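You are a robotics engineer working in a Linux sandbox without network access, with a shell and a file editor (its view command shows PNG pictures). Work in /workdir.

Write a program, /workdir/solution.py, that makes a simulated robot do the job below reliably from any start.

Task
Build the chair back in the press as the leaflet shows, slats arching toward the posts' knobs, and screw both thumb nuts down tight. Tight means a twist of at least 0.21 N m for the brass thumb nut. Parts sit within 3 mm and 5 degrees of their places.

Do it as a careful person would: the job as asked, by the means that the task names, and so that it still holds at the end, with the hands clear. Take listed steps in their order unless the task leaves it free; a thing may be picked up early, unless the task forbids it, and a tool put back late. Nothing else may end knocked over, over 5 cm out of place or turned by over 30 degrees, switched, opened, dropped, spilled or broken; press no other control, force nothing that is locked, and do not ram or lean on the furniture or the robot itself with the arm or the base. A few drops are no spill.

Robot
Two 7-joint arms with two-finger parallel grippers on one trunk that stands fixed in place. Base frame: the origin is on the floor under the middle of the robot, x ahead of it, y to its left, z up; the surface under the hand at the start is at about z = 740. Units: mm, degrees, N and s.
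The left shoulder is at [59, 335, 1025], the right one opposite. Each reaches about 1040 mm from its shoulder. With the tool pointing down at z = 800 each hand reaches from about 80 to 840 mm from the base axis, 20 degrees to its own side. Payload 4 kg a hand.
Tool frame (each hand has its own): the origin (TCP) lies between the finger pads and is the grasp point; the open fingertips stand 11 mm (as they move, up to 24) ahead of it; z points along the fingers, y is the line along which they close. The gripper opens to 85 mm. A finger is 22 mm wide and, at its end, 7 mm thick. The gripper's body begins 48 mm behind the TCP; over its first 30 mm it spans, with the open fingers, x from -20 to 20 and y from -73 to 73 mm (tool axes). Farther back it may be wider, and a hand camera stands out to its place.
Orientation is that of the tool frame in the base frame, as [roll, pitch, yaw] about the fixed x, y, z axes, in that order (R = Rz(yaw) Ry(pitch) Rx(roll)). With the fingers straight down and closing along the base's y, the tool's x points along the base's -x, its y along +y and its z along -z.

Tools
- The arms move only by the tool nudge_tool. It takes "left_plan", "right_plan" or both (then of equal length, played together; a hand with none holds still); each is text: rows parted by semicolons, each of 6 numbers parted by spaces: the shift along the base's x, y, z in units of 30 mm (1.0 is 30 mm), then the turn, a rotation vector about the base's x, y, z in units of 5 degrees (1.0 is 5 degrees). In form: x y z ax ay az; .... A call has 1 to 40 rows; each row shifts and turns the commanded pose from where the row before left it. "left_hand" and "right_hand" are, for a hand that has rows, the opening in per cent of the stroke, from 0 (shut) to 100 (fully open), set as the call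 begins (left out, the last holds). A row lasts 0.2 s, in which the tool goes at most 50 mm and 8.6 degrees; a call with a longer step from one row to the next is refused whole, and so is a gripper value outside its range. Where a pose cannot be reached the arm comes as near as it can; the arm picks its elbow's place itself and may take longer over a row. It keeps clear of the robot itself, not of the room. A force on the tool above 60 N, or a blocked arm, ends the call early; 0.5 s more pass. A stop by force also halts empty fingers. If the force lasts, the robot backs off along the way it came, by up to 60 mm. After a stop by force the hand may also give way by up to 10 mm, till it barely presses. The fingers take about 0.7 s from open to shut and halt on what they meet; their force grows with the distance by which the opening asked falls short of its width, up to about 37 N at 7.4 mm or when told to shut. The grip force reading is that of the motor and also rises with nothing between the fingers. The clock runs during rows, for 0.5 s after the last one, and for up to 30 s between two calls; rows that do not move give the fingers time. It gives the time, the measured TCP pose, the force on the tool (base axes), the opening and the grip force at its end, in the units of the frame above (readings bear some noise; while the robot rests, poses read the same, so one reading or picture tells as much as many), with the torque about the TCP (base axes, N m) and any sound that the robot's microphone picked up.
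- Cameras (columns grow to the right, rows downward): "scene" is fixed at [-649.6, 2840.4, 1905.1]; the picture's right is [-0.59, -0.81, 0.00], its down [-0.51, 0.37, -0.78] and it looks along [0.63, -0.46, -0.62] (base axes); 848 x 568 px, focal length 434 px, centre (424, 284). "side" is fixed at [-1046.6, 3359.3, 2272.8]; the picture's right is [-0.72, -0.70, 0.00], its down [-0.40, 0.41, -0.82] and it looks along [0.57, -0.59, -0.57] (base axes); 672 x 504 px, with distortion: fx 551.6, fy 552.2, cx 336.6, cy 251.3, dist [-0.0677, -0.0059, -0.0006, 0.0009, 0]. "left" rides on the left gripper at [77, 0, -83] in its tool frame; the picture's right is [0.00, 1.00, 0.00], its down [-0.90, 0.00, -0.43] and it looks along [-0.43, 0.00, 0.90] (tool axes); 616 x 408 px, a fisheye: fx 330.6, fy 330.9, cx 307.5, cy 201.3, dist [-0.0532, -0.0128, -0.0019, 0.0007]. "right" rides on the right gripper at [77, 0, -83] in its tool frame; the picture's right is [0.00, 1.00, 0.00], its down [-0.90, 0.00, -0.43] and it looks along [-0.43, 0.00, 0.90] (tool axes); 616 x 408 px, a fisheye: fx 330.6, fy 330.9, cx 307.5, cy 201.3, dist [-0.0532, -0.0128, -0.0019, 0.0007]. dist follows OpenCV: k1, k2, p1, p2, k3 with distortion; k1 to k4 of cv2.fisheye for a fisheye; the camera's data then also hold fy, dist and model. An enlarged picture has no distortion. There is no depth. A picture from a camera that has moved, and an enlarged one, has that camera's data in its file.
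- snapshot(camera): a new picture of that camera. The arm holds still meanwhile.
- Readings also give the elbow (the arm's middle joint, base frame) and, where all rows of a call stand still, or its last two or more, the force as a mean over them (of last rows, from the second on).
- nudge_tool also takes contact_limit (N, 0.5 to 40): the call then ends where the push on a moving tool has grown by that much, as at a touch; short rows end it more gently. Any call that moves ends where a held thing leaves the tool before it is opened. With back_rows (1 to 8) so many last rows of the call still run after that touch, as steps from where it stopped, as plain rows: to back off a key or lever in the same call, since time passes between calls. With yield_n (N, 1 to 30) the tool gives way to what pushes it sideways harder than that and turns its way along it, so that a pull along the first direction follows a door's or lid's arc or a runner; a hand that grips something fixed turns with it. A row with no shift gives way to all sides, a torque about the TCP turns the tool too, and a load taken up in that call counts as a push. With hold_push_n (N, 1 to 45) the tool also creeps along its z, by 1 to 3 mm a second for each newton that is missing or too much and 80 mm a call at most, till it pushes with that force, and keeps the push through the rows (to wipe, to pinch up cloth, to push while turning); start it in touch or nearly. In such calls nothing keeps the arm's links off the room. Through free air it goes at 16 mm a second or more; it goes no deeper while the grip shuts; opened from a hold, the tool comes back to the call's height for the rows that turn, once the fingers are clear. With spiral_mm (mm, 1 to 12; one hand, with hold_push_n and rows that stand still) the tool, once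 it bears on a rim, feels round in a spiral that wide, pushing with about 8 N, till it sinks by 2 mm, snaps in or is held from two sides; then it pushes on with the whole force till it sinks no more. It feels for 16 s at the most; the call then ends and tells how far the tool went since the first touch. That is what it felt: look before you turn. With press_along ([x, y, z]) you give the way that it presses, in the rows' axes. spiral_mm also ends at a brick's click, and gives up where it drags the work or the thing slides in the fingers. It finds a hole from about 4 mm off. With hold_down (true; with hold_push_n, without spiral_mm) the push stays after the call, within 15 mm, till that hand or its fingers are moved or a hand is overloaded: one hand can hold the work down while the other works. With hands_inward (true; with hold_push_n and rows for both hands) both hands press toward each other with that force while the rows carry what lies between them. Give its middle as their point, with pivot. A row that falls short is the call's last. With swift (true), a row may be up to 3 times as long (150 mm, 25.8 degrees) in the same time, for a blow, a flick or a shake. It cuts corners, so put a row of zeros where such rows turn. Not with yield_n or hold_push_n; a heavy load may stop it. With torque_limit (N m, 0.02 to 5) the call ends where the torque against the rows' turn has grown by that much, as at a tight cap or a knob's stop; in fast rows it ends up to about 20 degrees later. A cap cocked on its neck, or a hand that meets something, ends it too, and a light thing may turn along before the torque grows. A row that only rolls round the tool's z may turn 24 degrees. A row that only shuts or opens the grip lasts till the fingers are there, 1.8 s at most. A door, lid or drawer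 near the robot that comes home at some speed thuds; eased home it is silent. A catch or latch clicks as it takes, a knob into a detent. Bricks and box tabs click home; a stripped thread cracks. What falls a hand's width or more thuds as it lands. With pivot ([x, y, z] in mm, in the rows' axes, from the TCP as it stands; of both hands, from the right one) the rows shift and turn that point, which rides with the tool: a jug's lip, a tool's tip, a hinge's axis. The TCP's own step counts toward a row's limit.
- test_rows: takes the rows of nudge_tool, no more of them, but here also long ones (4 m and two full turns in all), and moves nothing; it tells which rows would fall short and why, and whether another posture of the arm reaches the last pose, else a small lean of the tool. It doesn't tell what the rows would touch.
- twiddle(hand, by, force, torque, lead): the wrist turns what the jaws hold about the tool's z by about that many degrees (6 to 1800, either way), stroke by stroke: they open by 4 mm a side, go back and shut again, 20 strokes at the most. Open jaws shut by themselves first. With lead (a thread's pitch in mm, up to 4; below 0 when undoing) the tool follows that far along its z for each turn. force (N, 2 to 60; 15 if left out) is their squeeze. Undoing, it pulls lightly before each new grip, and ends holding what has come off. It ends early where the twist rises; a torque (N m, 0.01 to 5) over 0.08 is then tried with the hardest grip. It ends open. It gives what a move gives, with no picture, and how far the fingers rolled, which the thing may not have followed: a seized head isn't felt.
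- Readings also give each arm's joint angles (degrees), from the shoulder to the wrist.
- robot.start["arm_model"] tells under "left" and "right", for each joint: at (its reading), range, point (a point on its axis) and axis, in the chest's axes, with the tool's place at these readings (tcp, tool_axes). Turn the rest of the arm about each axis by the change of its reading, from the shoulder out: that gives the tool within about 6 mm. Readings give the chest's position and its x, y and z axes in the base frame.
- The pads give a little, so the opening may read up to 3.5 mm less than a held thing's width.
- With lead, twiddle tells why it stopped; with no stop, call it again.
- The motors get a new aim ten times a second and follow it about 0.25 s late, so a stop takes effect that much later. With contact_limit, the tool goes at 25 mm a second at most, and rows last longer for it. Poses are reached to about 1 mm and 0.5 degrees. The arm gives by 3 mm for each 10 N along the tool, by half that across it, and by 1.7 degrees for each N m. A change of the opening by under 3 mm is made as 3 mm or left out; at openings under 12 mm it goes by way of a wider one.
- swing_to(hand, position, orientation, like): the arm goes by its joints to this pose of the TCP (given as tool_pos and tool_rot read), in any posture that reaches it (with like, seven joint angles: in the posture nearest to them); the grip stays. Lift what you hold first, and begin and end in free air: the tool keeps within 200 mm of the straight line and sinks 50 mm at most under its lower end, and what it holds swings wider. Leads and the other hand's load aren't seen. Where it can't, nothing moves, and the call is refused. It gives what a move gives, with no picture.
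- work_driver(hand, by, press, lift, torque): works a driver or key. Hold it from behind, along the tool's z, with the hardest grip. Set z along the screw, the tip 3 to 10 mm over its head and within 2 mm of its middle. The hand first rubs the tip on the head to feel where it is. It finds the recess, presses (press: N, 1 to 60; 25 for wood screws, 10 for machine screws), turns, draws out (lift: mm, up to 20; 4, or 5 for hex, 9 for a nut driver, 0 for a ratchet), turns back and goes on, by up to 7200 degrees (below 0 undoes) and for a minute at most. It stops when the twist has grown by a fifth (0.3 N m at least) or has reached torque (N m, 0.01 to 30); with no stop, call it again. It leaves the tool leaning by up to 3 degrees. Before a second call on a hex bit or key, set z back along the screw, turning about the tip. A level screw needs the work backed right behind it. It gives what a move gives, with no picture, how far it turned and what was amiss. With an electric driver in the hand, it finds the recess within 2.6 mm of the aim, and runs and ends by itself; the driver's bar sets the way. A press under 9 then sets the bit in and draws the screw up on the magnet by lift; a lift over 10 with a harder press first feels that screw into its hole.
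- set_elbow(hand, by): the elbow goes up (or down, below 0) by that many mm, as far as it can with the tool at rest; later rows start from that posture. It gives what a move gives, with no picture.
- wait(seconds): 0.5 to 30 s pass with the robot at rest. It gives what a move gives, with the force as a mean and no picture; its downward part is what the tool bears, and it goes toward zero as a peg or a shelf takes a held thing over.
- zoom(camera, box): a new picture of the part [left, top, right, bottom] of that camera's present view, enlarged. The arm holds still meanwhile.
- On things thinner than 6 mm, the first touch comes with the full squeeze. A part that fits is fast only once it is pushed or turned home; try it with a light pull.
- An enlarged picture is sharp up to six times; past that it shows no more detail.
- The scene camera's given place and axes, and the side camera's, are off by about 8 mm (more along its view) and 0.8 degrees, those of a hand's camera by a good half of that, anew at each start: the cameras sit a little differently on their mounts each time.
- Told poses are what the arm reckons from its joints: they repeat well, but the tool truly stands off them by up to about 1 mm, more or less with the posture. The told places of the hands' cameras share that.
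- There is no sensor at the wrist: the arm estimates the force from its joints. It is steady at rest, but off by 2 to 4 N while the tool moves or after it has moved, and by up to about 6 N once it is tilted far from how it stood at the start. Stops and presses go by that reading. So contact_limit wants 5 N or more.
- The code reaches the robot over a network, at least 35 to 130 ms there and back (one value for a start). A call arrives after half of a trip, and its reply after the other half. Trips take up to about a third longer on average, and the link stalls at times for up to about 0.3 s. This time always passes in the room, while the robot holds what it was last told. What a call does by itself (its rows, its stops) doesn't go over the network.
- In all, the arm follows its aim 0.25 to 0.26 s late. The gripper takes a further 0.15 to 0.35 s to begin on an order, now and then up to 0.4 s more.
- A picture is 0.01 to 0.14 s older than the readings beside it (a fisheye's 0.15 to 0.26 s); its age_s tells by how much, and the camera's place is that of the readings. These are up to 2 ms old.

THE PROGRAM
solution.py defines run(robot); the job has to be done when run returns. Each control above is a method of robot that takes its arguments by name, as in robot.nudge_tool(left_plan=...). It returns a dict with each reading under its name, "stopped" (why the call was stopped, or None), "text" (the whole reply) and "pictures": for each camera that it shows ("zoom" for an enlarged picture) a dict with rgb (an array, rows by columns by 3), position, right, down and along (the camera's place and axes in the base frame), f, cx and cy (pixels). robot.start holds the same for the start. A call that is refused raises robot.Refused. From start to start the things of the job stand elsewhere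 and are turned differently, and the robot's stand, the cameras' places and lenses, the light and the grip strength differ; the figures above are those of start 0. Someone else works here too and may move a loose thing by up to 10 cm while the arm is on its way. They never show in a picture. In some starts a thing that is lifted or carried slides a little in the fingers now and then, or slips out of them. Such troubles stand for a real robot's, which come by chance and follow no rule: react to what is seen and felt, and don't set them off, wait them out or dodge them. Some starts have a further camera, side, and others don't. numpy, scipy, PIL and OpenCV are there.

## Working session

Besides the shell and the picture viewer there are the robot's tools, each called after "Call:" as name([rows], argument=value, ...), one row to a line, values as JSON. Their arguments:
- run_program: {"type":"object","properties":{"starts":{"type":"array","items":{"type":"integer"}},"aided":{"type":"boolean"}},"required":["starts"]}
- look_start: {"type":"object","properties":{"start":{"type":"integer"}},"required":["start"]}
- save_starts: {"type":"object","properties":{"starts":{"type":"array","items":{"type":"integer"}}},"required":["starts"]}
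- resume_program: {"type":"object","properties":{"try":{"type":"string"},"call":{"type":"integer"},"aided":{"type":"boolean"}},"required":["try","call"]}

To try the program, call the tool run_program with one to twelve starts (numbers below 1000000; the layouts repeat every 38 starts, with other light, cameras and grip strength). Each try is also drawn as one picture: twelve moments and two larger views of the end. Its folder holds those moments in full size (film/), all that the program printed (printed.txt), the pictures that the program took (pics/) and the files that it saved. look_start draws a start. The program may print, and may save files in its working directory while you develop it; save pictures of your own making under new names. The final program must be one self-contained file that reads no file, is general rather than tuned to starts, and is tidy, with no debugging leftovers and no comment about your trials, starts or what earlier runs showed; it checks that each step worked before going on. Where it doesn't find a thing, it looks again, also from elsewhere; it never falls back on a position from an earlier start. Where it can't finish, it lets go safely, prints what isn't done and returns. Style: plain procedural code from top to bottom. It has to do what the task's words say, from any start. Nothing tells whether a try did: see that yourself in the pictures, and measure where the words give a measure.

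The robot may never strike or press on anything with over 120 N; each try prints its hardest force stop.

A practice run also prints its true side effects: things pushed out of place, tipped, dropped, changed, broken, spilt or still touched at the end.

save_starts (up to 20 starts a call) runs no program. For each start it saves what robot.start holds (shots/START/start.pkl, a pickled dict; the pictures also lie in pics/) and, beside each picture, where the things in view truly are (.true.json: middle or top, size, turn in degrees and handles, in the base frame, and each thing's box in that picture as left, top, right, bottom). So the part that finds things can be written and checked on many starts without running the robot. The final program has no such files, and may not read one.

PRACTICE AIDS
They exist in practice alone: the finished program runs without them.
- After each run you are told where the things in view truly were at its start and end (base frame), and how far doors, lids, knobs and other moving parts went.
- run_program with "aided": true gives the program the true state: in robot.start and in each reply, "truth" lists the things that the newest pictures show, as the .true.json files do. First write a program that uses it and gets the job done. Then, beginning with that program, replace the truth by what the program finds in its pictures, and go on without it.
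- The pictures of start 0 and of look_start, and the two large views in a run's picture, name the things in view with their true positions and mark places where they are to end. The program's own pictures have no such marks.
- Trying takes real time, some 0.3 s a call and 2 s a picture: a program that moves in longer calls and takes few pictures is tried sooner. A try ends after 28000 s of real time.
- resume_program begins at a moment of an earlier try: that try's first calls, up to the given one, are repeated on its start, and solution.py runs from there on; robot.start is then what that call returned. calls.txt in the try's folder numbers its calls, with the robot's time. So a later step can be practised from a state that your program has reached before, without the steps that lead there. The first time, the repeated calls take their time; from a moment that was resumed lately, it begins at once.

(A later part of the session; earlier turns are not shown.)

```bash
cd /workdir && cat src/b_arm.py
```

```text
# ---------------------------------------------------------------- the robot and its arms

HANDS = ("right", "left")
OTHER = {"left": "right", "right": "left"}
UPPER_ARM, FOREARM, WRIST = 420.8, 314.4, 309.5
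NOW = {}      # the robot and its latest readings
AIM = {}      # the pose that each tool was last told to take
NOTHING = np.zeros((0, 4))
LOAD = {"left": NOTHING, "right": NOTHING}      # balls round what a hand holds, in its frame
CHANCE = np.random.default_rng(0)


class Trouble(Exception):
    """A step did not work out."""


def call(control, **arguments):
    reply = getattr(NOW["robot"], control)(**arguments)
    NOW.update(reply)
    return reply


def tool(hand):
    pose = shift(*NOW[hand + "_tool_pos"])
    pose[:3, :3] = Rotation.from_euler("xyz", NOW[hand + "_tool_rot"], degrees=True).as_matrix()
    return pose


def joints(hand):
    return np.array(NOW[hand + "_joint angles"], float)


def opening(hand):
    return NOW[hand + "_gripper_width"]


def chain(hand, angles):
    """For each posture, a point on each joint's axis, the axes, and the tool's pose."""
    model, angles = NOW["arm_model"][hand], np.atleast_2d(angles)
    spin = np.tile(np.array(NOW["chest axes"], float).T, (len(angles), 1, 1))
    place = np.tile(np.array(NOW["chest position"], float), (len(angles), 1))
    points, axes = np.zeros((2, len(angles), 7, 3))
    for k, (point, axis) in enumerate(zip(np.array(model["point"]), unit(model["axis"]))):
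        points[:, k], axes[:, k] = spin @ point + place, spin @ axis
        spin = spin @ Rotation.from_rotvec(np.radians(angles[:, k:k + 1] - model["at"][k]) * axis).as_matrix()
        place = points[:, k] - spin @ point
    poses = np.tile(np.eye(4), (len(angles), 1, 1))
    poses[:, :3, :3] = spin @ Rotation.from_matrix(np.array(model["tool_axes"]).T).as_matrix()
    poses[:, :3, 3] = spin @ np.array(model["tcp"]) + place
    return points, axes, poses


def jacobian(points, axes, poses):
    """Tool speeds for each joint's speed: shifts in units of 300 mm, turns in radians."""
    return np.concatenate([np.cross(axes, poses[:, None, :3, 3] - points) / 300, axes], axis=2).transpose(0, 2, 1)


def settle(hand, angles, pose, rounds=3):
    """Bring the tool from nearby postures to the pose by the least change; also tells which got there."""
    for _ in range(rounds):
        points, axes, poses = chain(hand, angles)
        error = np.c_[(pose[:3, 3] - poses[:, :3, 3]) / 300,
                      Rotation.from_matrix(pose[:3, :3] @ poses[:, :3, :3].transpose(0, 2, 1)).as_rotvec()]
        speeds = jacobian(points, axes, poses)
        back = speeds.transpose(0, 2, 1)
        angles = angles + np.degrees(back @ np.linalg.solve(speeds @ back + 1e-5 * np.eye(6), error[..., None]))[..., 0]
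    return angles, np.linalg.norm(error, axis=1) < 0.004


def stretch(hand, poses):
    """How far the wrist would be from the shoulder."""
    shoulder = chain(hand, np.zeros(7))[0][0, 1]
    return np.linalg.norm(poses[..., :3, 3] - WRIST * poses[..., :3, 2] - shoulder, axis=-1)


def postures(hand, pose):
    """Postures all round the elbow's circle that put the tool at the pose."""
    points, axes, rest = chain(hand, np.zeros(7))
    shoulder, wrist = points[0, 1], pose[:3, 3] - WRIST * pose[:3, 2]
    span, line = size(wrist - shoulder), unit(wrist - shoulder)
    if not 250 < span < UPPER_ARM + FOREARM - 3:
        return np.zeros((0, 7))
    along = (UPPER_ARM ** 2 - FOREARM ** 2 + span ** 2) / (2 * span)
    aside = unit(np.cross(line, UP))
    swivel = np.radians(np.arange(-96, 97, 12))[:, None]
    elbow = along * line + np.sqrt(UPPER_ARM ** 2 - along ** 2) * (
        np.cos(swivel) * np.cross(aside, line) + np.sin(swivel) * aside)
    upper, fore = unit(elbow), unit(wrist - shoulder - elbow)
    hinge = unit(np.cross(upper, fore))
    first = Rotation.from_matrix(np.stack([np.cross(hinge, upper), hinge, upper], axis=2))
    second = Rotation.from_matrix(np.stack([np.cross(hinge, fore), hinge, fore], axis=2))
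    last = second.inv() * Rotation.from_matrix(pose[:3, :3] @ rest[0, :3, :3].T)
    bend = np.degrees(np.arccos((upper * fore).sum(axis=1)))
    ways = [[angles, angles * (1, -1, 1) + (180, 0, 180)]
            for angles in (part.as_euler("ZYZ", degrees=True) for part in (first, last))]
    angles = np.vstack([np.c_[a, bend, b] for a in ways[0] for b in ways[1]])
    angles, there = settle(hand, (angles * np.round(axes[0].sum(axis=1)) + 180) % 360 - 180, pose, 5)
    return angles[there & (slack(hand, angles) > 0)]


def limits(hand):
    """The ranges that the joints are kept in; the wrist is never bent backward."""
    low, high = np.array(NOW["arm_model"][hand]["range"]).T
    return np.maximum(low + 6, (-130, -60, -130, 0, -130, 2, -180)), np.minimum(high - 6, (130, 120, 130, 180, 130, 120, 180))


def slack(hand, angles):
    """How many degrees the nearest joint is from where it should stop."""
    low, high = limits(hand)
    return np.minimum(angles - low, high - angles).min(axis=-1)


def strain(hand, angles):
    """A cost that grows near the joints' stops and where the arm is nimble in too few ways."""
    nimble = np.linalg.svd(jacobian(*chain(hand, angles)), compute_uv=False)[:, -1]
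    return (np.maximum(0, 1 - slack(hand, angles) / 20) ** 2 * 3 + np.maximum(0, 1 - nimble / 0.3) ** 2 * 5)


def between(start, end, length, angle):
    """Poses from after the start to the end, no farther apart than the length and the angle."""
    step = gap(start, end)
    count = int(max(1, np.ceil(size(step[:3]) / length), np.ceil(size(step[3:]) / angle)))
    return [nudged(start, step * (k + 1) / count) for k in range(count)]


# ---------------------------------------------------------------- keeping clear of things


def fingertip(width):
    """How far the fingertips stand ahead of the grasp point."""
    return np.sqrt(57.5 ** 2 - (width / 2 - 5.7) ** 2) - 33.0


def hand_balls(width):
    """Balls (x, y, z, radius) that cover the gripper and the wrist, in the tool's frame."""
    tip, half = fingertip(width), width / 2
    finger = [(x, half + 4, tip - z, 4) for x in (-7.5, 0, 7.5) for z in (3.5, 11, 19)]
    finger += [(x, half + out, tip - z, r) for x in (-5, 5) for out, z, r in ((7, 29, 7), (13, 42, 12), (22, 52, 13))]
    finger += [(0, 30 + half / 2, -58, 17), (0, 50 + half / 5, -75, 17), (0, 18, -68, 22)]
    finger += [(-42, 10, -92, 18), (-42, 10, -110, 18), (55, 22, -152, 30)]
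    body = [(0, 0, -110, 44), (80, 0, -98, 27)]
    body += [(0, 0, z, 52) for z in (-170, -215, -260)]
    return np.array(finger + [(x, -y, z, r) for x, y, z, r in finger] + body)


def carried(poses, balls):
    return np.einsum("nij,kj->nki", poses[:, :3, :3], balls[:, :3]) + poses[:, None, :3, 3]


def arm_balls(hand, angles, width, load):
    """The centres, for each posture, and the radii of balls that cover an arm with its load."""
    points, _, poses = chain(hand, angles)
    share = np.linspace(0, 1, 7)[None, 1:, None]
    links = [points[:, a, None] + share * (points[:, b, None] - points[:, a, None]) for a, b in ((1, 3), (3, 5))]
    balls = np.vstack([hand_balls(width), load])
    radii = np.r_[62, 62, 62, 62, 66, 82, 62, 58, 58, 58, 58, 66, balls[:, 3]]
    return np.concatenate(links + [carried(poses, balls)], axis=1), radii


def room_for(centres, radii, blocks):
    """For each set of balls, the least distance to any of the blocks (pose, half sizes)."""
    least = np.full(len(centres), 60.0)
    low, high = centres.min(axis=0) - radii[:, None] - 60, centres.max(axis=0) + radii[:, None] + 60
    for pose, half in blocks:
        extent = np.abs(pose[:3, :3]) @ half
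        near = ((high > pose[:3, 3] - extent) & (low < pose[:3, 3] + extent)).all(axis=1)
        if near.any():
            out = np.abs((centres[:, near] - pose[:3, 3]) @ pose[:3, :3]) - half
            distance = np.linalg.norm(np.maximum(out, 0), axis=2) + np.minimum(out.max(axis=2), 0)
            least = np.minimum(least, (distance - radii[near]).min(axis=1))
    return least


def apart(hand, angles, width, load, others):
    """For each posture, the least distance to the other arm in any of its postures."""
    centres, radii = arm_balls(hand, angles, width, load)
    big = (radii > 16) | (np.arange(len(radii)) >= len(radii) - len(load))
    least = np.full(len(centres), 200.0)
    for posture in others:
        theirs, their_radii = arm_balls(OTHER[hand], posture, opening(OTHER[hand]), LOAD[OTHER[hand]])
        distance = (cdist(centres[:, big].reshape(-1, 3), theirs[0]) - their_radii).min(axis=1)
        least = np.minimum(least, (distance.reshape(len(centres), -1) - radii[big]).min(axis=1) - 55)
    return least


def room(hand, angles, width, load, blocks, others=None):
    """For each posture, the least distance to the blocks, to the arm's own upper part and to the other arm.

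    The other arm is taken as it stands, unless postures are given for it."""
    centres, radii = arm_balls(hand, angles, width, load)
    big = np.flatnonzero((radii > 16) | (np.arange(len(radii)) >= len(radii) - len(load)))[10:]
    own = np.linalg.norm(centres[:, big, None] - centres[:, None, :4], axis=3) - radii[big, None]
    return np.min([room_for(centres, radii, blocks), own.min(axis=(1, 2)) - 55,
                   apart(hand, angles, width, load, [joints(OTHER[hand])] if others is None else others)], axis=0)


def tracks_along(hand, angles, path, width, blocks):
    """For those postures from which the tool can follow the path: how the joints would go, and the strain."""
    tracks, cost = angles[:, None], np.zeros(len(angles))
    for pose in [path[0]] + [pose for a, b in zip(path, path[1:]) for pose in between(a, b, 35, 8)]:
        if len(tracks):
            angles, there = settle(hand, tracks[:, -1], pose)
            keep = there & (slack(hand, angles) > 0) & (room(hand, angles, width, NOTHING, blocks, []) > 0)
            cost = np.maximum(cost, strain(hand, angles))[keep]
            tracks = np.concatenate([tracks, angles[:, None]], axis=1)[keep]
    return tracks, cost


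def can_follow(hand, path, width, blocks):
    return len(tracks_along(hand, joints(hand)[None], [tool(hand)] + path, width, blocks)[0]) > 0


def best_track(hand, path, width, blocks):
    """The cost of the best way for the joints to take the tool along a path, and their postures on it."""
    tracks, cost = tracks_along(hand, postures(hand, path[0]), path, width, blocks)
    if not len(tracks):
        return np.inf, None
    first = tracks[:, 0]
    centres, radii = arm_balls(hand, first, width, NOTHING)
    cost = cost + np.maximum(0, 1 - room_for(centres[:, :12], radii[:12], blocks) / 60) ** 2 * 2
    cost = cost + np.abs(first - joints(hand)).max(axis=1) / 120 + ((first[:, 0::2] / 130) ** 2).sum(axis=1) / 2
    return cost.min(), tracks[np.argmin(cost)]


def effort(start, end):
    """How long and how wide a swing between postures is."""
    change = np.abs(np.asarray(end) - start)
    return change.max(axis=-1) + 0.4 * change[..., :4].sum(axis=-1)


def route(hand, goal, blocks, straight):
    """Postures through which the arm can swing to the goal without touching anything, or None."""
    start, width = joints(hand), opening(hand)
    ends = np.array([start, goal])
    tight = room(hand, ends, width, LOAD[hand], blocks) - 2

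    def free(legs):
        counts = [int(np.abs(b - a).max() / 1.6) + 2 for a, b in legs]
        angles = np.vstack([np.linspace(a, b, count) for (a, b), count in zip(legs, counts)])
        wanted = (tight + 1.5 * np.abs(angles[:, None] - ends).max(axis=2)).min(axis=1)
        spare = room(hand, angles, width, LOAD[hand], blocks) - np.minimum(22, wanted)
        return np.array([part.min() >= 0 for part in np.split(spare, np.cumsum(counts)[:-1])])

    if straight and free([(start, goal)])[0]:
        return [goal]
    line = np.linspace(start, goal, 7)
    raised = [settle(hand, angles[None], shift(x=-back, z=up) @ pose, 5)[0][0]
              for angles, pose in zip(line, chain(hand, line)[2]) for up, back in ((70, 0), (140, 40), (220, 100), (60, 120))]
    for spread in (4, 12, 25, 45):
        stops = np.vstack([raised] * 4 + [line] * 10)
        stops = stops + CHANCE.normal(0, spread, stops.shape) * (np.arange(len(stops)) >= straight * len(raised))[:, None]
        stops = stops[(slack(hand, stops) > 0) & (chain(hand, stops)[2][:, 2, 2] < -0.2)]
        stops = stops[room(hand, stops, width, LOAD[hand], blocks) > 22]
        stops = stops[np.argsort(effort(start, stops) + effort(stops, goal))][:50]
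        if not len(stops):
            continue
        out, back = free([(start, stop) for stop in stops]), free([(stop, goal) for stop in stops])
        ways = [[stop] for stop in stops[out & back][:1]]
        pairs = list(itertools.product(stops[out][:7], stops[back][:7]))
        ways += [list(pair) for pair, good in zip(pairs, free(pairs) if pairs else ()) if good]
        if ways:
            return min(ways, key=lambda way: sum(effort([start] + way, way + [goal]) + 20)) + [goal]
    return None


# ---------------------------------------------------------------- moving


def swing(hand, goal):
    """Go by the joints, in pieces short enough for the tool to keep near a straight line; tells if it went."""
    start = joints(hand)
    track = chain(hand, np.linspace(start, goal, 21))[2]
    places = track[:, :3, 3]
    if (np.linalg.norm(places - np.linspace(places[0], places[-1], 21), axis=1).max() > 150
            or places[:, 2].min() < places[[0, -1], 2].min() - 35):
        return swing(hand, (start + goal) / 2) and swing(hand, goal)
    try:
        call("swing_to", hand=hand, position=places[-1].tolist(), like=goal.tolist(),
             orientation=Rotation.from_matrix(track[-1, :3, :3]).as_euler("xyz", degrees=True).tolist())
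    except NOW["robot"].Refused:
        return False
    AIM[hand] = tool(hand) if NOW["stopped"] else track[-1]
    if NOW["stopped"]:
        raise Trouble(NOW["stopped"])
    return True


def travel(hand, goal, blocks):
    """Swing to a posture; tells whether a way there was found."""
    for attempt in range(5):
        if np.abs(goal - joints(hand)).max() < 0.5:
            return True
        stops = route(hand, goal, blocks, attempt == 0)
        if stops is None:
            break
        if all(swing(hand, stop) for stop in stops):
            return not move(hand, [], rest=1)
    return False


def move(hand, poses, speed=150, width=None, rest=0, **options):
    """Take the tool along straight lines through the poses; tells whether it was stopped on the way."""
    steps = [AIM[hand]]
    for pose in poses:
        steps += between(steps[-1], pose, speed * 0.2, 8.5)
    steps += steps[-1:] * rest
    if width is not None:
        options[hand + "_hand"] = float(np.clip(width / 0.85, 0, 100))
    for first in range(0, len(steps) - 1, 40):
        piece = steps[first:first + 41]
        rows = [gap(a, b) / (30, 30, 30, 5, 5, 5) for a, b in zip(piece, piece[1:])]
        call("nudge_tool", **{hand + "_plan": ";".join(" ".join(f"{v:.5f}" for v in row) for row in rows)}, **options)
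        AIM[hand] = piece[-1]
        if NOW["stopped"]:
            AIM[hand] = tool(hand)
            return True
    return False


def grip(hand, width):
    move(hand, [], width=width, rest=1)


def move_exactly(hand, pose, span):
    """Take the tool to a pose, and make up for what it falls short by at the far end of a span."""
    move(hand, [pose], 80, rest=1)
    for _ in range(2):
        short = gap(tool(hand), pose)
        if size(short[:3]) + np.radians(size(short[3:])) * span > 0.7:
            move(hand, [nudged(AIM[hand], 0.8 * short)], rest=1)
```

```bash
cd /workdir && cat src/c_fit.py src/d_look.py
```

```text
# ---------------------------------------------------------------- fitting shapes to pictures

MOUNT_ERROR = {"left": np.zeros(6), "right": np.zeros(6)}


def camera_of(shot, error=None):
    """The true pose of the camera that took a picture: x to the right, y down, z along its view."""
    error = MOUNT_ERROR[shot["hand"]] if error is None else error
    return shot["told"] @ frame(error[:3], error[3:])


def project(shot, points, error=None):
    local = apply(inv(camera_of(shot, error)), points)
    if shot.get("model") != "fisheye":
        return local[..., :2] / np.maximum(local[..., 2:], 1.0) * shot["f"] + (shot["cx"], shot["cy"])
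    radius = np.maximum(np.hypot(local[..., 0], local[..., 1]), 1e-9)
    angle = np.minimum(np.arctan2(radius, local[..., 2]), 1.5)
    bent = angle * np.polyval(np.r_[shot["dist"][::-1], 1.0], angle ** 2)
    return local[..., :2] * (bent / radius)[..., None] * (shot["f"], shot["fy"]) + (shot["cx"], shot["cy"])


def in_picture(shot, points):
    pixels, ahead = project(shot, points), unit(apply(inv(camera_of(shot)), points))[..., 2]
    return ((pixels > 3) & (pixels < np.array(shot["size"]) - 4)).all(axis=-1) & (ahead > 0.55)


def hidden(points, eye, things):
    """Which of the points cannot be seen from the eye for the things (shape, pose) in between."""
    out = np.zeros(len(points), bool)
    starts = points + 3.0 * unit(eye - points)
    for part, pose in things:
        back = inv(pose)
        start, end = apply(back, starts), apply(back, eye)
        for planes in part["planes"]:
            near = start @ planes[:, :3].T + planes[:, 3] + 0.05
            far = end @ planes[:, :3].T + planes[:, 3] + 0.05
            cross = near / np.where(np.abs(near - far) < 1e-9, 1e-9, near - far)
            enter = np.where(near > 0, np.where(far > 0, 2.0, cross), 0.0).max(axis=1)
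            leave = np.where((near <= 0) & (far > 0), cross, 1.0).min(axis=1)
            out |= enter < leave
    return out


def behind(points, eye, balls):
    """Which of the points lie behind any of the balls (x, y, z, radius), seen from the eye."""
    ahead = unit(points - eye) @ (balls[:, :3] - eye).T
    passed = ((balls[:, :3] - eye) ** 2).sum(axis=1) - ahead ** 2 < balls[:, 3] ** 2
    return (passed & (ahead > 0) & (ahead < np.linalg.norm(points - eye, axis=1)[:, None])).any(axis=1)


def visible_edges(part, pose, shot, others):
    """Indices of the part's edge samples that should show in the picture."""
    eye = camera_of(shot)[:3, 3]
    view = unit(apply(inv(pose), eye) - part["points"])
    one, two = (view * part["one"]).sum(axis=1), (view * part["two"]).sum(axis=1)
    outline = (one > 0) != (two > 0)
    crease = part["sharp"] & (np.minimum(one, two) > 0.12)
    index = np.flatnonzero((outline | crease) & (np.abs((view * part["along"]).sum(axis=1)) < 0.995))
    points = apply(pose, part["points"][index])
    clear = in_picture(shot, points) & ~behind(points, eye, shot["arms"])
    return index[clear][~hidden(points[clear], eye, [(part, pose)] + list(others))]


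def edge_profiles(part, pose, shot, others, reach):
    """How much the picture looks like an edge at offsets (mm) across each visible edge sample."""
    index = visible_edges(part, pose, shot, others)
    if len(index) < 3:
        return None
    points = apply(pose, part["points"][index])
    pixels = project(shot, points)
    along = unit(project(shot, points + 0.3 * part["along"][index] @ pose[:3, :3].T) - pixels)
    across = along[:, ::-1] * (1, -1)
    ray = points - camera_of(shot)[:3, 3]
    aside = unit(np.cross(ray, part["along"][index] @ pose[:3, :3].T))
    scale = np.abs(((project(shot, points + aside) - pixels) * across).sum(axis=1))
    pitch = max(0.7 / np.median(scale), reach / 60)
    offsets = np.arange(-np.ceil(reach / pitch) - 4, np.ceil(reach / pitch) + 5) * pitch
    line = pixels[:, None] + across[:, None] * (offsets[None] * scale[:, None])[..., None]
    colour = 0.0
    for slide in (-1.2, -0.6, 0.0, 0.6, 1.2):
        spot = (line + along[:, None] * np.maximum(1.0, 0.5 * scale)[:, None, None] * slide).astype(np.float32)
        colour = colour + cv2.remap(shot["tone"], spot[..., 0], spot[..., 1], cv2.INTER_LINEAR,
                                    borderMode=cv2.BORDER_REPLICATE) / 5
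    slope = np.linalg.norm(gaussian_filter1d(colour, 1.2, axis=1, order=1), axis=2)
    peak = (slope[:, 1:-1] > slope[:, :-2]) & (slope[:, 1:-1] >= slope[:, 2:])
    rows, columns = np.nonzero(peak)
    before, here, after = (slope[rows, columns + k] for k in range(3))
    where = offsets[columns + 1] + pitch * 0.5 * (before - after) / (before - 2 * here + after)
    strength = here ** 2 / (here ** 2 + 0.03 ** 2)
    keep = strength > 0.05
    return {"shot": shot, "local": part["points"][index], "pixels": pixels, "across": across / scale[:, None],
            "rows": rows[keep], "where": where[keep], "strength": strength[keep], "pitch": pitch}


def offsets_of(profile, pose, error=None):
    """How far (mm) each sample would move across its edge with the part at this pose."""
    moved = project(profile["shot"], apply(pose, profile["local"]), error) - profile["pixels"]
    return (moved * profile["across"]).sum(axis=1)


def pull_of(profile, offsets, width):
    """For each sample, the way to the best edge near its offset and how much that edge counts."""
    away = profile["where"] - offsets[profile["rows"]]
    weight = profile["strength"] * np.exp(-0.5 * (away / max(width, 0.8 * profile["pitch"])) ** 2)
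    order = np.argsort(weight)
    way, best = np.zeros(len(offsets)), np.zeros(len(offsets))
    way[profile["rows"][order]], best[profile["rows"][order]] = away[order], weight[order]
    return way, best


def scan(profiles, slopes, steps, width):
    """The edge support at each of many small steps of the pose."""
    support = np.zeros(len(steps))
    for profile, slope in zip(profiles, slopes):
        cell = max(width, profile["pitch"]) / 2
        half = int(np.abs(profile["where"]).max(initial=1.0) / cell) + 6
        table = np.zeros((len(slope), 2 * half + 1), np.float32)
        for k in range(-4, 5):
            column = np.round(profile["where"] / cell).astype(int) + k
            value = profile["strength"] * np.exp(-0.125 * (column - profile["where"] / cell) ** 2)
            np.maximum.at(table, (profile["rows"], column + half), value)
        some = np.arange(0, len(slope), 1 + len(slope) // 400)
        column = np.clip(np.round(slope[some] @ steps.T / cell).astype(int) + half, 0, 2 * half)
        support += table[some[:, None], column].sum(axis=0) * len(slope) / len(some)
    return support


def fit(part, pose, shots, free, others=(), scanned=3):
    """Fit a part's pose to pictures; gives the pose and how well each sample of its edges was found.

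    `free` holds the ways in which the pose may be off: rows of shift and turn in base axes, each
    as long as the largest error expected. The first `scanned` of them are searched through."""
    free = np.array(free, float)
    total = np.zeros(len(free))
    for width in (None, 0.6, 0.35, 0.2):
        reach = 2.5
        if width is None:
            corners = part["points"]
            spans = np.array([np.linalg.norm(apply(nudged(pose, way), corners) - apply(pose, corners), axis=1).max()
                              for way in free[:scanned]])
            reach = max(reach, size(spans))
        profiles = [p for p in (edge_profiles(part, pose, shot, others, reach) for shot in shots) if p]
        if not profiles:
            return pose, np.zeros(1)
        slopes = [np.array([offsets_of(p, nudged(pose, 0.01 * way)) * 100 for way in free]).T for p in profiles]
        step = np.zeros(len(free))
        if width is None:
            width = max(0.5, float(spans.prod() / 1200) ** (1 / scanned))
            axes = [np.linspace(-1, 1, 2 * int(np.ceil(span / width)) + 1) for span in spans]
            steps = np.zeros((int(np.prod([len(a) for a in axes])), len(free)))
            steps[:, :scanned] = np.array(np.meshgrid(*axes)).reshape(scanned, -1).T
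            support = scan(profiles, slopes, steps, width)
            step = steps[np.argmax(support * (1 - 0.03 * (steps ** 2).sum(axis=1)))]
        for _ in range(6):
            pulls = [pull_of(p, slope @ step, width) for p, slope in zip(profiles, slopes)]
            way, weight = np.hstack([w for w, _ in pulls]), np.hstack([w for _, w in pulls])
            slope = np.vstack(slopes)
            step = step + np.linalg.solve(slope.T @ (slope * weight[:, None]) + 2 * np.eye(len(free)),
                                          slope.T @ (way * weight) - 2 * (total + step))
        pose, total = nudged(pose, step @ free), total + step
    return pose, weight
# ---------------------------------------------------------------- taking pictures

LENS = {}      # for each hand, its camera's data and that camera's pose in the tool's frame


def arms_in_view(hand, pose):
    """Balls that cover what a hand's camera may see of the robot with the tool at the pose."""
    balls = hand_balls(opening(hand))
    balls = balls[(balls[:, 2] > -95) & (balls[:, 0] < 50)]
    other = OTHER[hand]
    centres, radii = arm_balls(other, joints(other), opening(other), NOTHING)
    return np.vstack([np.c_[apply(pose, balls[:, :3]), balls[:, 3]], np.c_[centres[0], radii]])


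def as_shot(picture, hand):
    told = shift(*picture["position"])
    told[:3, :3] = Rotation.from_matrix(np.array([picture["right"], picture["down"], picture["along"]]).T).as_matrix()
    tone = np.log(cv2.GaussianBlur(picture["rgb"].astype(np.float32), (0, 0), 0.6) + 25.0)
    return dict(picture, hand=hand, told=told, tone=tone, size=tone.shape[1::-1], tool=tool(hand),
                arms=arms_in_view(hand, tool(hand)))


def planned_shot(hand, pose=None):
    """Without its pixels, the picture that a hand's camera would take with the tool here or at the pose."""
    pose = tool(hand) if pose is None else pose
    return dict(LENS[hand], told=pose @ LENS[hand]["mount"], arms=arms_in_view(hand, pose))


def snapshot(hand):
    return as_shot(call("snapshot", camera=hand)["pictures"][hand], hand)


def enlarge(hand, points, margin=8.0):
    """Enlarged pictures of those of the points that are in view, with a margin (mm) round them."""
    whole = planned_shot(hand)
    points = points[in_picture(whole, points)]
    if not len(points):
        return []
    pixels = project(whole, points)
    spans, middle = np.ptp(pixels, axis=0), (pixels.min(axis=0) + pixels.max(axis=0)) / 2
    if spans.max() > 300:
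        side = (pixels > middle)[:, np.argmax(spans)]
        return enlarge(hand, points[side], margin) + enlarge(hand, points[~side], margin)
    nearest = np.linalg.norm(points - whole["told"][:3, 3], axis=1).min()
    half = np.clip(spans.max() / 2 + margin * whole["f"] / nearest, 45, min(whole["size"]) / 2 - 2)
    middle = np.clip(middle, half, np.array(whole["size"]) - 1 - half)
    reply = call("zoom", camera=hand, box=[int(v) for v in np.r_[middle - half, middle + half]])
    return [as_shot(reply["pictures"]["zoom"], hand)]


def view_cost(hand, poses, points, toward, distance):
    """How poorly tool poses show the points, seen from about that distance on the side `toward`."""
    cameras = poses @ LENS[hand]["mount"]
    local = np.einsum("nji,nkj->nki", cameras[:, :3, :3], points[None] - cameras[:, None, :3, 3])
    radius = np.maximum(np.hypot(local[..., 0], local[..., 1]), 1e-6)
    off = np.degrees(np.arctan2(radius, local[..., 2])) / radius
    side, down = np.abs(local[..., 0] * off), local[..., 1] * off
    fingers = np.minimum(down - 3, np.maximum(side - 11, down - 26))
    outside = np.maximum(np.maximum(side - 44, -down - 28), np.maximum(fingers, 0)).max(axis=1)
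    away = cameras[:, :3, 3] - points.mean(axis=0)
    angle = np.degrees(np.arccos(np.clip(unit(away) @ unit(toward), -1, 1)))
    return outside + 20 * np.maximum(0, poses[:, 2, 2] + 0.25) + (angle / 16) ** 2 + (np.log(np.linalg.norm(away, axis=1) / distance) / 0.28) ** 2


def viewpoint(hand, points, toward, distance, blocks, others):
    """The best posture for looking at the points, clear of the other arm in the given postures, or None."""
    here, (low, high) = joints(hand), limits(hand)
    usual = CHANCE.normal((0, 25, 0, 95, 0, 55, 0), (50, 25, 40, 30, 50, 35, 90), (2500, 7))
    angles = np.vstack([here, CHANCE.normal(here, 25, (1500, 7)), usual])
    for spread in (16, 11, 8, 5, 3, 0):
        angles = np.clip(angles, low + 2, high - 2)
        cost = view_cost(hand, chain(hand, angles)[2], points, toward, distance)
        cost += np.abs(angles - here).max(axis=1) / 60 + (np.abs(angles - here).max(axis=1) > 0.5) * 0.4
        order = np.argsort(cost)[:250]
        angles, cost = angles[order], cost[order]
        cost += np.maximum(0, 30 - room(hand, angles, 85, NOTHING, blocks, [])) / 2
        cost += np.maximum(0, 45 - apart(hand, angles, 85, NOTHING, others)) / 3
        cost += np.maximum(0, 1 - slack(hand, angles) / 20) ** 2
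        best = angles[np.argsort(cost)[:30]]
        angles = np.vstack([best, CHANCE.normal(np.repeat(best, 40, axis=0), spread)])
    return best[0] if room(hand, best[0], 85, NOTHING, blocks, others)[0] > 15 else None
```

```bash
cd /workdir && cat src/e_parts.py src/f_find.py
```

```text
# ---------------------------------------------------------------- the parts, each in its own frame

TABLE = 740.0
RUNG_HOLES, SLAT_SLOTS = (-167.0, -107.0, -47.0), (17.5, 77.5, 137.5)      # along a post, from its middle
CRADLES, RODS, ROD_TOP = (-115.0, 130.0), (-240.0, 240.0), 248.0            # on the press, from its middle


def block(x0, x1, y0, y1, z0, z1):
    return shift((x0 + x1) / 2, (y0 + y1) / 2, (z0 + z1) / 2), np.array([x1 - x0, y1 - y0, z1 - z0]) / 2


def holds(point, headings, width, pitches, depths, cost=0.0, liked=15):
    """Grasps (tool pose, width, cost) round a point, which the fingertips pass by one of the depths."""
    return [(aim(point, heading, pitch) @ shift(x=5 * np.sin(np.radians(pitch)), z=depth - fingertip(width)), width,
             cost + ((pitch - liked) / 45) ** 2 + (depths[0] - depth) / 8)
            for heading in headings for pitch in pitches for depth in depths]


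def part(solids, marks, grasps, turns=(0,), flips=(0,), spacing=1.5):
    """A part's shape with the blocks and balls that cover it, its grasps and the turns that leave it alike."""
    out = shape(solids, marks, spacing)
    out["blocks"] = [block(*np.c_[points.min(axis=0), points.max(axis=0)].ravel()) for points in solids]
    low, high = np.vstack(solids).min(axis=0), np.vstack(solids).max(axis=0)
    cells = np.ceil((high - low) / max(min(high - low), 14) - 0.2).clip(1).astype(int)
    out["balls"] = np.array([[*(low + (np.array(cell) + 0.5) * (high - low) / cells), size((high - low) / cells) / 2.3]
                             for cell in np.ndindex(*cells)])
    out["grasps"], out["alike"] = grasps, np.array([turn(z=z) @ turn(x=x) for z in turns for x in flips])
    return out


def make_press():
    solids = [box(-39.5, 39.5, -269.5, 269.5, 0, 19.6)]
    for y in CRADLES:
        solids.append(box(-25, 25, y - 13.8, y + 13.8, 19.6, 28))
        solids += [np.array([[side * x, y + end, z] for end in (-13.8, 13.8)
                             for x, z in ((14.35, 28), (25, 28), (25, 55), (17.35, 55), (14.35, 52))]) for side in (1, -1)]
    for y, side in ((-214.3, -1), (200.8, 1)):
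        solids.append(np.array([[x, y + side * out, z] for x in (-15, 15)
                                for out, z in ((0, 19.6), (14, 19.6), (14, 50), (3.4, 50), (0, 46.6))]))
    solids += [lathe([(4, 26), (4, ROD_TOP - 1.2), (2.8, ROD_TOP)], 0, y) for y in RODS]
    return part(solids, (), [], spacing=2.0)


def make_post():
    body = np.array([[x + way * inset, a * y, b * z] for x, way in ((-207, 1), (173, -1))
                     for inset, y, z in ((0, 14, 9), (3.5, 9, 14)) for a in (1, -1) for b in (1, -1)])
    knob = lathe([(6.2, 177.3), (11, 184.6), (11.5, 191.5), (8, 200.5), (3, 206.5)])[:, ::-1]
    marks = [ring(r, z, x) for x in RUNG_HOLES for r, z in ((5, 12.4), (6.6, 14))]
    marks += [rectangle(12.6 + out, 3.1 + out, 12.4 + out, x) for x in SLAT_SLOTS for out in (0, 1.6)]
    grasps = [(side @ pose, width, cost) for side in (np.eye(4), turn(x=180)) for x in (-12, -50, 25)
              for pose, width, cost in holds((x, 0, 0), (0, 180), 28, range(-30, 71, 10), (11, 7), abs(x + 12) / 30)]
    return part([body, knob], marks, grasps, spacing=2.0)


def make_rung():
    half = [(4.0, 69), (4.75, 68.2), (4.76, 55), (5.7, 35), (6.35, 15)]
    grasps = holds((0, 0, 55), (0,), 10.5, range(-55, 66, 10), (12, 5), liked=5)
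    return part([lathe(half + [(6.5, 0)] + [(r, -z) for r, z in half])], (), grasps, range(0, 360, 15), (0, 180))


def make_slat():
    body = np.array([[x, y, 53 * z] for z in np.linspace(-1, 1, 13) for y in (-3, 3)
                     for x in (-12.5, 12.5 + 12.6 * np.cos(z * np.pi / 2))])
    tenons = [np.vstack([rectangle(12.4, 3, 53 * end), rectangle(12.4, 3, 68.2 * end), rectangle(11.6, 2.2, 69 * end)])
              for end in (1, -1)]
    grasps = holds((0, 0, 54), (0, 180), 6, range(-30, 61, 10), (12,), liked=5)
    grasps += holds((0, 0, 62), (90, -90), 25, range(-55, 66, 10), (6, 4), cost=1.0)
    return part([body] + tenons, (), grasps, flips=(0, 180))


def make_saddle():
    solids = [box(-14, 14, -25, 25, 0, 12), box(-14, 14, 14.5, 25, -12, 0), box(-14, 14, -25, -14.5, -12, 0)]
    grasps = holds((0, 0, 2), (0,), 50, range(-20, 61, 10), (10, 6))
    grasps += holds((0, 0, 9), (90,), 28, range(-20, 61, 10), (6, 3), cost=0.5)
    return part(solids, (), grasps, (0, 180))


def make_bar():
    grasps = [grasp for x in (0, -40, 40)
              for grasp in holds((x, 0, 0), (0,), 30, range(-30, 71, 10), (7, 4, 1), abs(x) / 25)]
    return part([box(-260, 260, -15, 15, -10, 10)], [ring(5, 10, x) for x in RODS], grasps, (0, 180), (0, 180), 2.0)


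def make_washer():
    grasps = holds((0, 0, 0), (0,), 24, range(0, 66, 10), (5,), liked=35)
    return part([lathe([(12, -1.5), (12, 1.5)])], [ring(4.5, 1.5)], grasps, range(0, 360, 15), (0, 180), 1.0)


def make_nut():
    grasps = holds((0, 0, 1), (15,), 31, range(0, 66, 10), (6, 3), liked=25)
    return part([lathe([(16, -7.5), (16, 7.5)], sides=12)], [ring(4.3, 7.5)], grasps, range(0, 360, 30), spacing=1.0)


def make_fingers():
    """The outlines that a hand's camera sees on the wide open fingers, in the tool's frame."""
    lines = [np.array([[x, 42.75, z] for x, z in ((-11, -26.3), (11, -26.3), (11, 9.2), (9, 11.2), (-9, 11.2), (-11, 9.2))]),
             np.array([[11, y, z] for y, z in ((44.3, -26.3), (49.4, -26.3), (49.4, 8), (44.3, 8))]),
             np.array([[x, y, -26.3] for x, y in ((11, 42.75), (-11, 42.75), (-11, 44.3), (11, 44.3))])]
    return shape([], lines + [line[::-1] * (1, -1, 1) for line in lines], 1.5)


PARTS = {"fingers": make_fingers(), "press": make_press(), "post": make_post(), "rung": make_rung(), "slat": make_slat(),
         "saddle": make_saddle(), "bar": make_bar(), "washer": make_washer(), "nut": make_nut(),
         "rack": part([box(-62.5, 62.5, -80, 80, 0, 22)], (), [], spacing=2.0),
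         "rest": part([box(-60, 60, -30, 30, 0, 3), box(-41, -29, -22, 22, 3, 15), box(29, 41, -22, 22, 3, 15)],
                      (), [], (0, 180))}
# ---------------------------------------------------------------- spotting things on the table

CELL = 2.5
PALE, RUDDY = np.float32([1.6, 0, -1]), np.float32([3, -2.4, -0.6])      # mixes of tones in which things stand out
OUTLINES = {      # half sizes, the heights of the lower and the upper rim, the mix, the step in yaw
    "press": (39.5, 269.5, (0, 19.6), RUDDY, 1.0), "rack": (62.5, 80, (0, 22), RUDDY, 4.0),
    "bar": (260, 15, (0, 20), PALE, 1.0), "post": (190, 14, (4, 24), PALE, 1.25),
    "rest": (60, 30, (0, 3), PALE, 5.0), "saddle": (14, 25, (4, 24), RUDDY, 10.0),
    "nut": (15.8, 15.8, (0, 15), PALE, 180.0)}


def covered(shot, grid, solids):
    """Which cells of a level grid lie behind any of the solids (point sets)."""
    eye, mask = camera_of(shot)[:3, 3], np.zeros(grid.shape[:2], np.uint8)
    for points in solids:
        drop = eye[2] - points[:, 2:]
        if drop.max() > 5:
            cast = eye + (points - eye) * (eye[2] - grid[0, 0, 2]) / np.maximum(drop, 5)
            cells = np.clip((cast - grid[0, 0])[:, 1::-1] / CELL, -20000, 20000).round().astype(np.int32)
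            cv2.fillConvexPoly(mask, cv2.convexHull(cells), 1)
    return mask > 0


def rim_maps(kind, shots, low, high, known):
    """For 24 directions, how much each place looks like the rim of a thing whose side faces that way."""
    heights, mix = OUTLINES[kind][2:4]
    xs, ys = (np.arange(a, b, CELL) for a, b in zip(low, high))
    level = np.stack(np.meshgrid(xs, ys, [TABLE], indexing="ij"), axis=-1)[:, :, 0]
    ways = ring(1, 0)[:, :2].astype(np.float32)
    total, weight = np.full((24, len(xs), len(ys)), 0.03, np.float32), np.full((24, len(xs), len(ys)), 0.1, np.float32)
    solids = [apply(pose, points) for part, pose in known for points in part["solids"]]
    corners = unit([p for p in itertools.product((-1, 0, 1), repeat=3) if any(p)])
    for shot in shots:
        toward = (camera_of(shot)[:3, 3] - level).astype(np.float32)
        sharpness = np.minimum(1, 2e-3 * shot["f"] ** 2 * toward[..., 2] * 450 / np.linalg.norm(toward, axis=2) ** 3)
        views = []
        for grid in (level + (0, 0, z) for z in heights):
            pixels = project(shot, grid).astype(np.float32)
            view = cv2.remap(shot["tone"] @ mix, pixels[..., 0], pixels[..., 1], cv2.INTER_LINEAR)
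            slope = np.stack(np.gradient(cv2.GaussianBlur(view, (0, 0), 0.8)), axis=-1)
            blind = covered(shot, grid, solids + [ball[:3] + (ball[3] + 2) * corners for ball in shot["arms"]])
            views.append((slope, (slope ** 2).sum(axis=2), sharpness * (in_picture(shot, grid) & ~blind)))
        for k, way in enumerate(ways):
            facing = toward[..., :2] @ way > 0
            for (slope, steep, seen), side in zip(views, (facing, ~facing)):
                fall = np.maximum(0, -(slope @ way)) ** 2
                total[k] += seen * side * fall / (3 * steep - 2 * fall + 0.035 ** 2)
                weight[k] += seen * side
    return total / weight


def spot(kind, shots, low, high, known, count):
    """The likeliest places (score, pose) of a thing of this kind on the table between two corners."""
    half_x, half_y, _, _, step = OUTLINES[kind]
    maps = rim_maps(kind, shots, low, high, known)
    if kind == "nut":
        sides = [[(half_x * p[:2], 15 * (6 * side + k)) for k, p in enumerate(ring(1, 0)[6 * side:6 * side + 6])]
                 for side in range(4)]
    else:
        corners = rectangle(half_x, half_y, 0)[:, :2]
        sides = [[(a + (b - a) * share, 90 * side) for share in np.linspace(0.2 / n ** 0.5, 1 - 0.2 / n ** 0.5, n)]
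                 for side, (a, b) in enumerate(zip(np.roll(corners, 1, axis=0), corners))
                 for n in [int(np.clip(size(b - a) / 10, 4, 16))]]
    pad, (rows, columns) = int(np.hypot(half_x, half_y) / CELL) + 2, maps.shape[1:]
    maps = np.pad(maps, ((0, 0), (pad, pad), (pad, pad)), constant_values=0.1)
    best, yaws = np.zeros((2, rows, columns), np.float32)
    for yaw in np.arange(-90, 90, step):
        spin, score = turn(z=yaw)[:2, :2], 1.0
        for side in sides:
            total = np.zeros((rows, columns), np.float32)
            for point, facing in side:
                row, column = np.round(spin @ point / CELL).astype(int) + pad
                total += maps[round((facing + yaw) / 15) % 24, row:row + rows, column:column + columns]
            score = score * (total / len(side) + 0.05) ** (len(side) ** 0.5 / sum(len(s) ** 0.5 for s in sides))
        yaws[score > best], best = yaw, np.maximum(best, score)
    places = []
    for _ in range(count):
        row, column = np.unravel_index(np.argmax(best), best.shape)
        places.append((float(best[row, column]),
                       shift(low[0] + row * CELL, low[1] + column * CELL, TABLE) @ turn(z=yaws[row, column])))
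        cv2.circle(best, (int(column), int(row)), 10, 0.0, -1)
    return places
```

```bash
cd /workdir && cat src/g_plan.py src/h_survey.py src/z_log.py; cat s1.py devtruth.py
```

```text
# ---------------------------------------------------------------- choosing a grasp

THINGS = {}      # name -> pose of each thing whose place is known; a name begins with the thing's kind
BACK_OFF = 70.0


def part_of(name):
    return PARTS[name.split()[0]]


def blocks_but(*names):
    """What the arms must keep clear of: the room round the press, and all known things but the named ones."""
    press = THINGS["press"]
    fixed = [block(-345, 600, -600, 1500, -120, 1.2), block(-1500, 1500, -700, -486, -700, 1500),
             block(105, 330, -360, 200, 0, 280), block(330, 500, -700, 1500, 0, 1500),
             block(-330, 330, 545, 1300, 0, 330)]
    out = [(press @ pose, half) for pose, half in fixed] + [block(-260, -110, -90, 90, 0, 2200)]
    return out + [(THINGS[name] @ pose, half) for name in THINGS if name not in names
                  for pose, half in part_of(name)["blocks"]]


def hand_room(poses, width, blocks):
    balls = hand_balls(width)
    return room_for(carried(poses, balls), balls[:, 3], blocks)


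def pick_path(pose, lift):
    return [pose @ shift(z=-BACK_OFF), pose, shift(z=lift) @ pose]


def place_path(pose, drop):
    return [shift(z=drop) @ pose, pose, pose @ shift(z=-BACK_OFF)]


def rough_costs(hand, name, poses, height, width, blocks, part_pose):
    """For tool poses at a part, a quick cost (infinite where the hand won't fit) and the opening to come with."""
    cost, wide = np.full(len(poses), np.inf), np.zeros(len(poses))
    reach = np.array([stretch(hand, p) for p in (poses, shift(z=height) @ poses, poses @ shift(z=-BACK_OFF))])
    index = np.flatnonzero((reach.min(axis=0) > 262) & (reach.max(axis=0) < 729) & (poses[:, 2, 2] < -0.2))
    if len(index):
        index = index[hand_room(poses[index], width, blocks) > 0]
    own = [(part_pose @ pose, half) for pose, half in part_of(name)["blocks"]]
    for extra in (6, 10, 16):
        if not len(index):
            break
        ways = [poses[index] @ shift(z=-back) for back in (0, 12, 25, 45)]
        spare = np.min([hand_room(way, width + extra, blocks) for way in ways], axis=0)
        index = index[(spare > 0) & (hand_room(poses[index], width + extra, own) > -1)]
        cost[index], wide[index] = (16 - extra) / 5, width + extra
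    across = np.maximum(0, poses[:, 1, 3] * (1 if hand == "right" else -1) - 60) / 200
    return cost + across + np.maximum(0, reach.max(axis=0) - 660) / 25 + np.maximum(0, 340 - reach.min(axis=0)) / 40, wide


def choose_grasp(name, goals, lift, drop, hands=HANDS):
    """The best way to take a thing from where it is to one of the goals (pose, cost), or None."""
    thing, blocks, options = part_of(name), blocks_but(name), []
    for hand in hands:
        for grasp, width, cost in thing["grasps"]:
            picks = THINGS[name] @ thing["alike"] @ grasp
            pick_cost, pick_wide = rough_costs(hand, name, picks, lift, width, blocks, THINGS[name])
            if not np.isfinite(pick_cost.min()):
                continue
            for goal, extra in goals:
                places = goal @ thing["alike"] @ grasp
                place_cost, place_wide = rough_costs(hand, name, places, drop, width, blocks, goal)
                if np.isfinite(place_cost.min()):
                    options.append((cost + extra + pick_cost.min() + place_cost.min(), cost + extra, hand, grasp, width,
                                    (picks, pick_cost, pick_wide, pick_path, lift),
                                    (places, place_cost, place_wide, place_path, drop)))
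    best = {"cost": np.inf}
    for count, (rough, cost, hand, grasp, width, *ends) in enumerate(sorted(options, key=lambda option: option[0])):
        if rough + 1.0 > best["cost"] or (count > 12 and "hand" in best):
            break
        chosen = []
        for poses, costs, wides, path, height in ends:
            order = [k for k in np.argsort(costs + facing(hand, poses))[:5] if np.isfinite(costs[k])]
            tried = [(costs[k] + best_track(hand, path(poses[k], height), wides[k], blocks)[0], k) for k in order]
            extra, k = min(tried)
            cost += extra
            chosen += [poses[k], wides[k]]
        if cost < best["cost"]:
            best = dict(zip(("pick", "pick width", "place", "place width"), chosen), cost=cost, hand=hand, grasp=grasp,
                        width=width)
    return best if "hand" in best else None


def facing(hand, poses):
    """A small cost for tool poses whose camera is not on the side away from the shoulder."""
    away = unit((poses[:, :3, 3] - chain(hand, np.zeros(7))[0][0, 1]) * (1, 1, 0))
    return 0.5 * (1 - (unit(poses[:, :3, 0] * (1, 1, 0)) * away).sum(axis=1))
# ---------------------------------------------------------------- the survey

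WAYS = np.eye(6)


def on_table(spread, angle):
    """The ways in which a thing that stands on something level may be off."""
    return WAYS[[0, 1, 5]] * np.array([[spread], [spread], [angle]])


def across_view(shot, point, spread):
    """The two shifts that a picture shows well."""
    ray = unit(point - camera_of(shot)[:3, 3])
    aside = unit(np.cross(ray, camera_of(shot)[:3, 1]))
    return np.c_[[aside, np.cross(ray, aside)], np.zeros((2, 3))] * spread


def centre_camera(hand, shots, spread):
    """Find where a camera sits on its mount from pictures of its own open fingers."""
    axes = (shots[0]["tool"] @ LENS[hand]["mount"])[:3, :3].T
    bare = [dict(shot, arms=shot["arms"][:0]) for shot in shots]
    pose, _ = fit(PARTS["fingers"], shots[0]["tool"], bare, np.c_[axes, np.zeros((3, 3))] * np.array(spread)[:, None])
    MOUNT_ERROR[hand][:3] += axes @ (shots[0]["tool"] - pose)[:3, 3]


def calibrate(finger_shots, press_shots):
    """Fit the press's place and both cameras' mounts together; each picture may be off a little by itself."""
    press = THINGS["press"]
    slips = [fit(PARTS["press"], press, [shot], across_view(shot, press[:3, 3], 9), scanned=2)[0] - press
             for shot in press_shots]
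    state = np.r_[MOUNT_ERROR["right"], MOUNT_ERROR["left"], np.zeros(3), np.array(slips)[:, :3, 3].ravel()]
    spread = np.r_[np.tile([6, 6, 6, 0.5, 0.5, 0.5], 2), 30, 30, 5, np.full(3 * len(slips), 0.4)]
    for width in (1.5, 1.0, 0.7, 0.5, 0.4, 0.3):
        normal, pull = np.diag(1 / spread ** 2), -state / spread ** 2
        for k, shot in enumerate(press_shots + finger_shots):
            mount = 6 * HANDS.index(shot["hand"])
            if k < len(slips):
                thing, pose = PARTS["press"], nudged(press, state[12:15] @ on_table(1, 1) + state[15 + 3 * k:][:3] @ WAYS[:3])
                ways = zip([12, 13, 14, *range(15 + 3 * k, 18 + 3 * k)], WAYS[[0, 1, 5, 0, 1, 2]])
            else:
                thing, pose, ways, shot = PARTS["fingers"], shot["tool"], [], dict(shot, arms=shot["arms"][:0])
            profile = edge_profiles(thing, pose, shot, (), 4.0)
            if profile:
                slope = np.zeros((len(profile["local"]), len(state)))
                for column, way in ways:
                    slope[:, column] = offsets_of(profile, nudged(pose, 0.01 * way)) * 100
                for column, way in enumerate(WAYS, mount):
                    slope[:, column] = offsets_of(profile, pose, MOUNT_ERROR[shot["hand"]] + 0.01 * way) * 100
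                way, weight = pull_of(profile, np.zeros(len(slope)), width * (1 if k < len(slips) else 0.4))
                normal, pull = normal + slope.T @ (slope * weight[:, None]), pull + slope.T @ (way * weight)
        state = state + np.linalg.solve(normal, pull)
        MOUNT_ERROR.update(right=state[:6], left=state[6:12])
    THINGS["press"] = nudged(press, state[12:15] @ on_table(1, 1))
    return state
# ---- dev logging
import pickle, time
_call = call
NCALL=[0]
def call(control, **a):
    t=time.time()
    try: r = _call(control, **a)
    except NOW['robot'].Refused as e:
        print('   REFUSED',control,e,{k:np.round(v).tolist() for k,v in a.items() if k in('position','orientation','like')}); raise
    NCALL[0]+=1
    h = a.get('hand') or ('left' if 'left_plan' in a else 'right' if 'right_plan' in a else None)
    if h:
        opts={k:v for k,v in a.items() if k not in ('hand','left_plan','right_plan','position','orientation','like')}
        ex=[l for l in r['text'].split('\n') if l and not l.startswith(('left_','right_','clock','chest','left joints','right joints','stops so','hardest press'))]
        dq='' if 'like' not in a else 'dq %.1f'%np.abs(np.array(a['like'])-r[h+'_joint angles']).max()
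        print('   #%d %.0fs %s %s'%(NCALL[0],r['clock'],control[:5],h[0]), r[h+'_tool_pos'], r[h+'_tool_rot'], 'F', r[h+'_force'], 'T',r[h+'_ft_torque'],'w', r[h+'_gripper_width'], 'J', [int(v) for v in r[h+'_joint angles']], dq, {k:(round(v,2) if isinstance(v,float) else v) for k,v in opts.items()} or '', ' | '.join(ex)[:400])
    return r
def keep(name, obj): pickle.dump(obj, open(name+'.pkl','wb'))
def tr(*names):
    for t in NOW.get('truth') or []:
        if any(n in t['name'] for n in names): print('      T', t['name'],t['centre'],t['yaw'],t['tilt'])
SHOTS=[]
def run(robot):
    t0=time.time()
    NOW.update(robot.start, robot=robot)
    shots=[]
    for hand in HANDS:
        AIM[hand]=tool(hand); shot=as_shot(NOW['pictures'][hand],hand) if hand==HANDS[0] else as_shot(robot.start['pictures'][hand],hand)
        LENS[hand]=dict(shot,mount=inv(tool(hand))@shot['told']); shots.append(shot)
        axes=shot['told'][:3,:3].T
        pose,f=fit(PARTS['fingers'],tool(hand),[shot],[np.r_[r*a,0,0,0] for r,a in zip((9,9,13),axes)])
        MOUNT_ERROR[hand][:3]=axes@(tool(hand)-pose)[:3,3]; print(hand,MOUNT_ERROR[hand],f.mean())
    c=spot('press',shots,(280,-600),(950,560),[],2); P=c[0][1]
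    if abs(yaw_of(P))>90: P=P@turn(z=180)
    THINGS['press']=P; print(c[0][0],c[1][0],gap(np.eye(4),P))
    def save(s,tag): SHOTS.append(dict({k:v for k,v in s.items() if k!='tone'},tag=tag,truth=NOW.get('truth'),q=joints(s['hand'])))
    for s in shots: save(s,'start')
    blocks=blocks_but()+[(P@b,h) for b,h in [block(-400,200,-500,600,0,160)]]
    for hand in HANDS:
        for side in (1,-1):
            pts=apply(tool(hand),PARTS['fingers']['points'][PARTS['fingers']['points'][:,1]*side>0]); save(look(hand,pts,4),'finger')
    V=[('right',box(-330,110,-470,-130,0,0),(-.25,.25,1),480),('left',box(-280,40,60,470,0,0),(-.35,-.1,1),480),
       ('right',box(-40,40,-270,60,0,30),(-.5,-.6,1),360),('left',box(-40,40,-60,270,0,30),(-.5,.7,1),360),
       ('right',box(-40,110,-400,200,0,0),(-.2,0,1),480)]
    for hand,pts,toward,d in V:
        t=time.time(); cost,q=viewpoint(hand,apply(P,pts),np.array(toward,float),d,blocks); print('view',hand,cost,time.time()-t)
        if q is None: continue
        try: travel(hand,q,blocks)
        except Trouble as e: print(e); continue
        move(hand,[],rest=1); save(look(hand),'view')
    keep('shots',SHOTS); print('real',time.time()-t0,'clock',NOW['clock'],'t0',t0%10000)
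def load_truth(things):
    cnt={}
    kinds={'ash chair post':'post','short oak rung':'rung','arched cherry slat':'slat','walnut saddle block':'saddle','press bar':'bar','steel washer':'washer','brass thumb nut':'nut'}
    out={}
    for t in things:
        k=kinds.get(t['name'])
        if not k: continue
        T=shift(*t['centre'])@turn(z=t['yaw'])
        if k=='post':
            n='post upper' if t['tilt']>90 else 'post lower'
            if t['tilt']>90: T=T@turn(x=180)
        else:
            n='%s %d'%(k,cnt.get(k,0)); cnt[k]=cnt.get(k,0)+1
        if k=='slat': T=T@shift(x=-6.3)
        if k=='nut': T[2,3]=747.5
        if k=='washer': T[2,3]=756.5
        out[n]=T
    s=[out[n] for n in out if n.startswith('slat')]
    if len(s)==3:
        T=s[0].copy(); T[:3,3]=np.mean([a[:3,3] for a in s],0); T[2,3]=740; out['rack']=T@shift(x=-32.7)
    w=[out[n] for n in out if n.startswith('washer')]
    if len(w)==2:
        T=w[0].copy(); T[:3,3]=(w[0][:3,3]+w[1][:3,3])/2; T[2,3]=740; out['rest']=T
    return out
def goals_of():
    P=THINGS['press']; LOW=P@shift(0,-7,42)@turn(z=-90)
    g={'post lower':LOW}
    for k in range(3): g['rung %d'%k]=LOW@shift(RUNG_HOLES[k],0,69)
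    for k in range(3): g['slat %d'%k]=LOW@shift(SLAT_SLOTS[k],0,69)
    g['post upper']=LOW@shift(z=138)@turn(x=180)
    for k in range(2): g['saddle %d'%k]=P@shift(0,CRADLES[k],194)@turn(z=90)
    g['bar 0']=P@shift(z=216)@turn(z=90)
    for k in range(2): g['washer %d'%k]=P@shift(0,RODS[k],227.5+8)
    for k in range(2): g['nut %d'%k]=P@shift(0,RODS[k],248+7.5)
    return g
```

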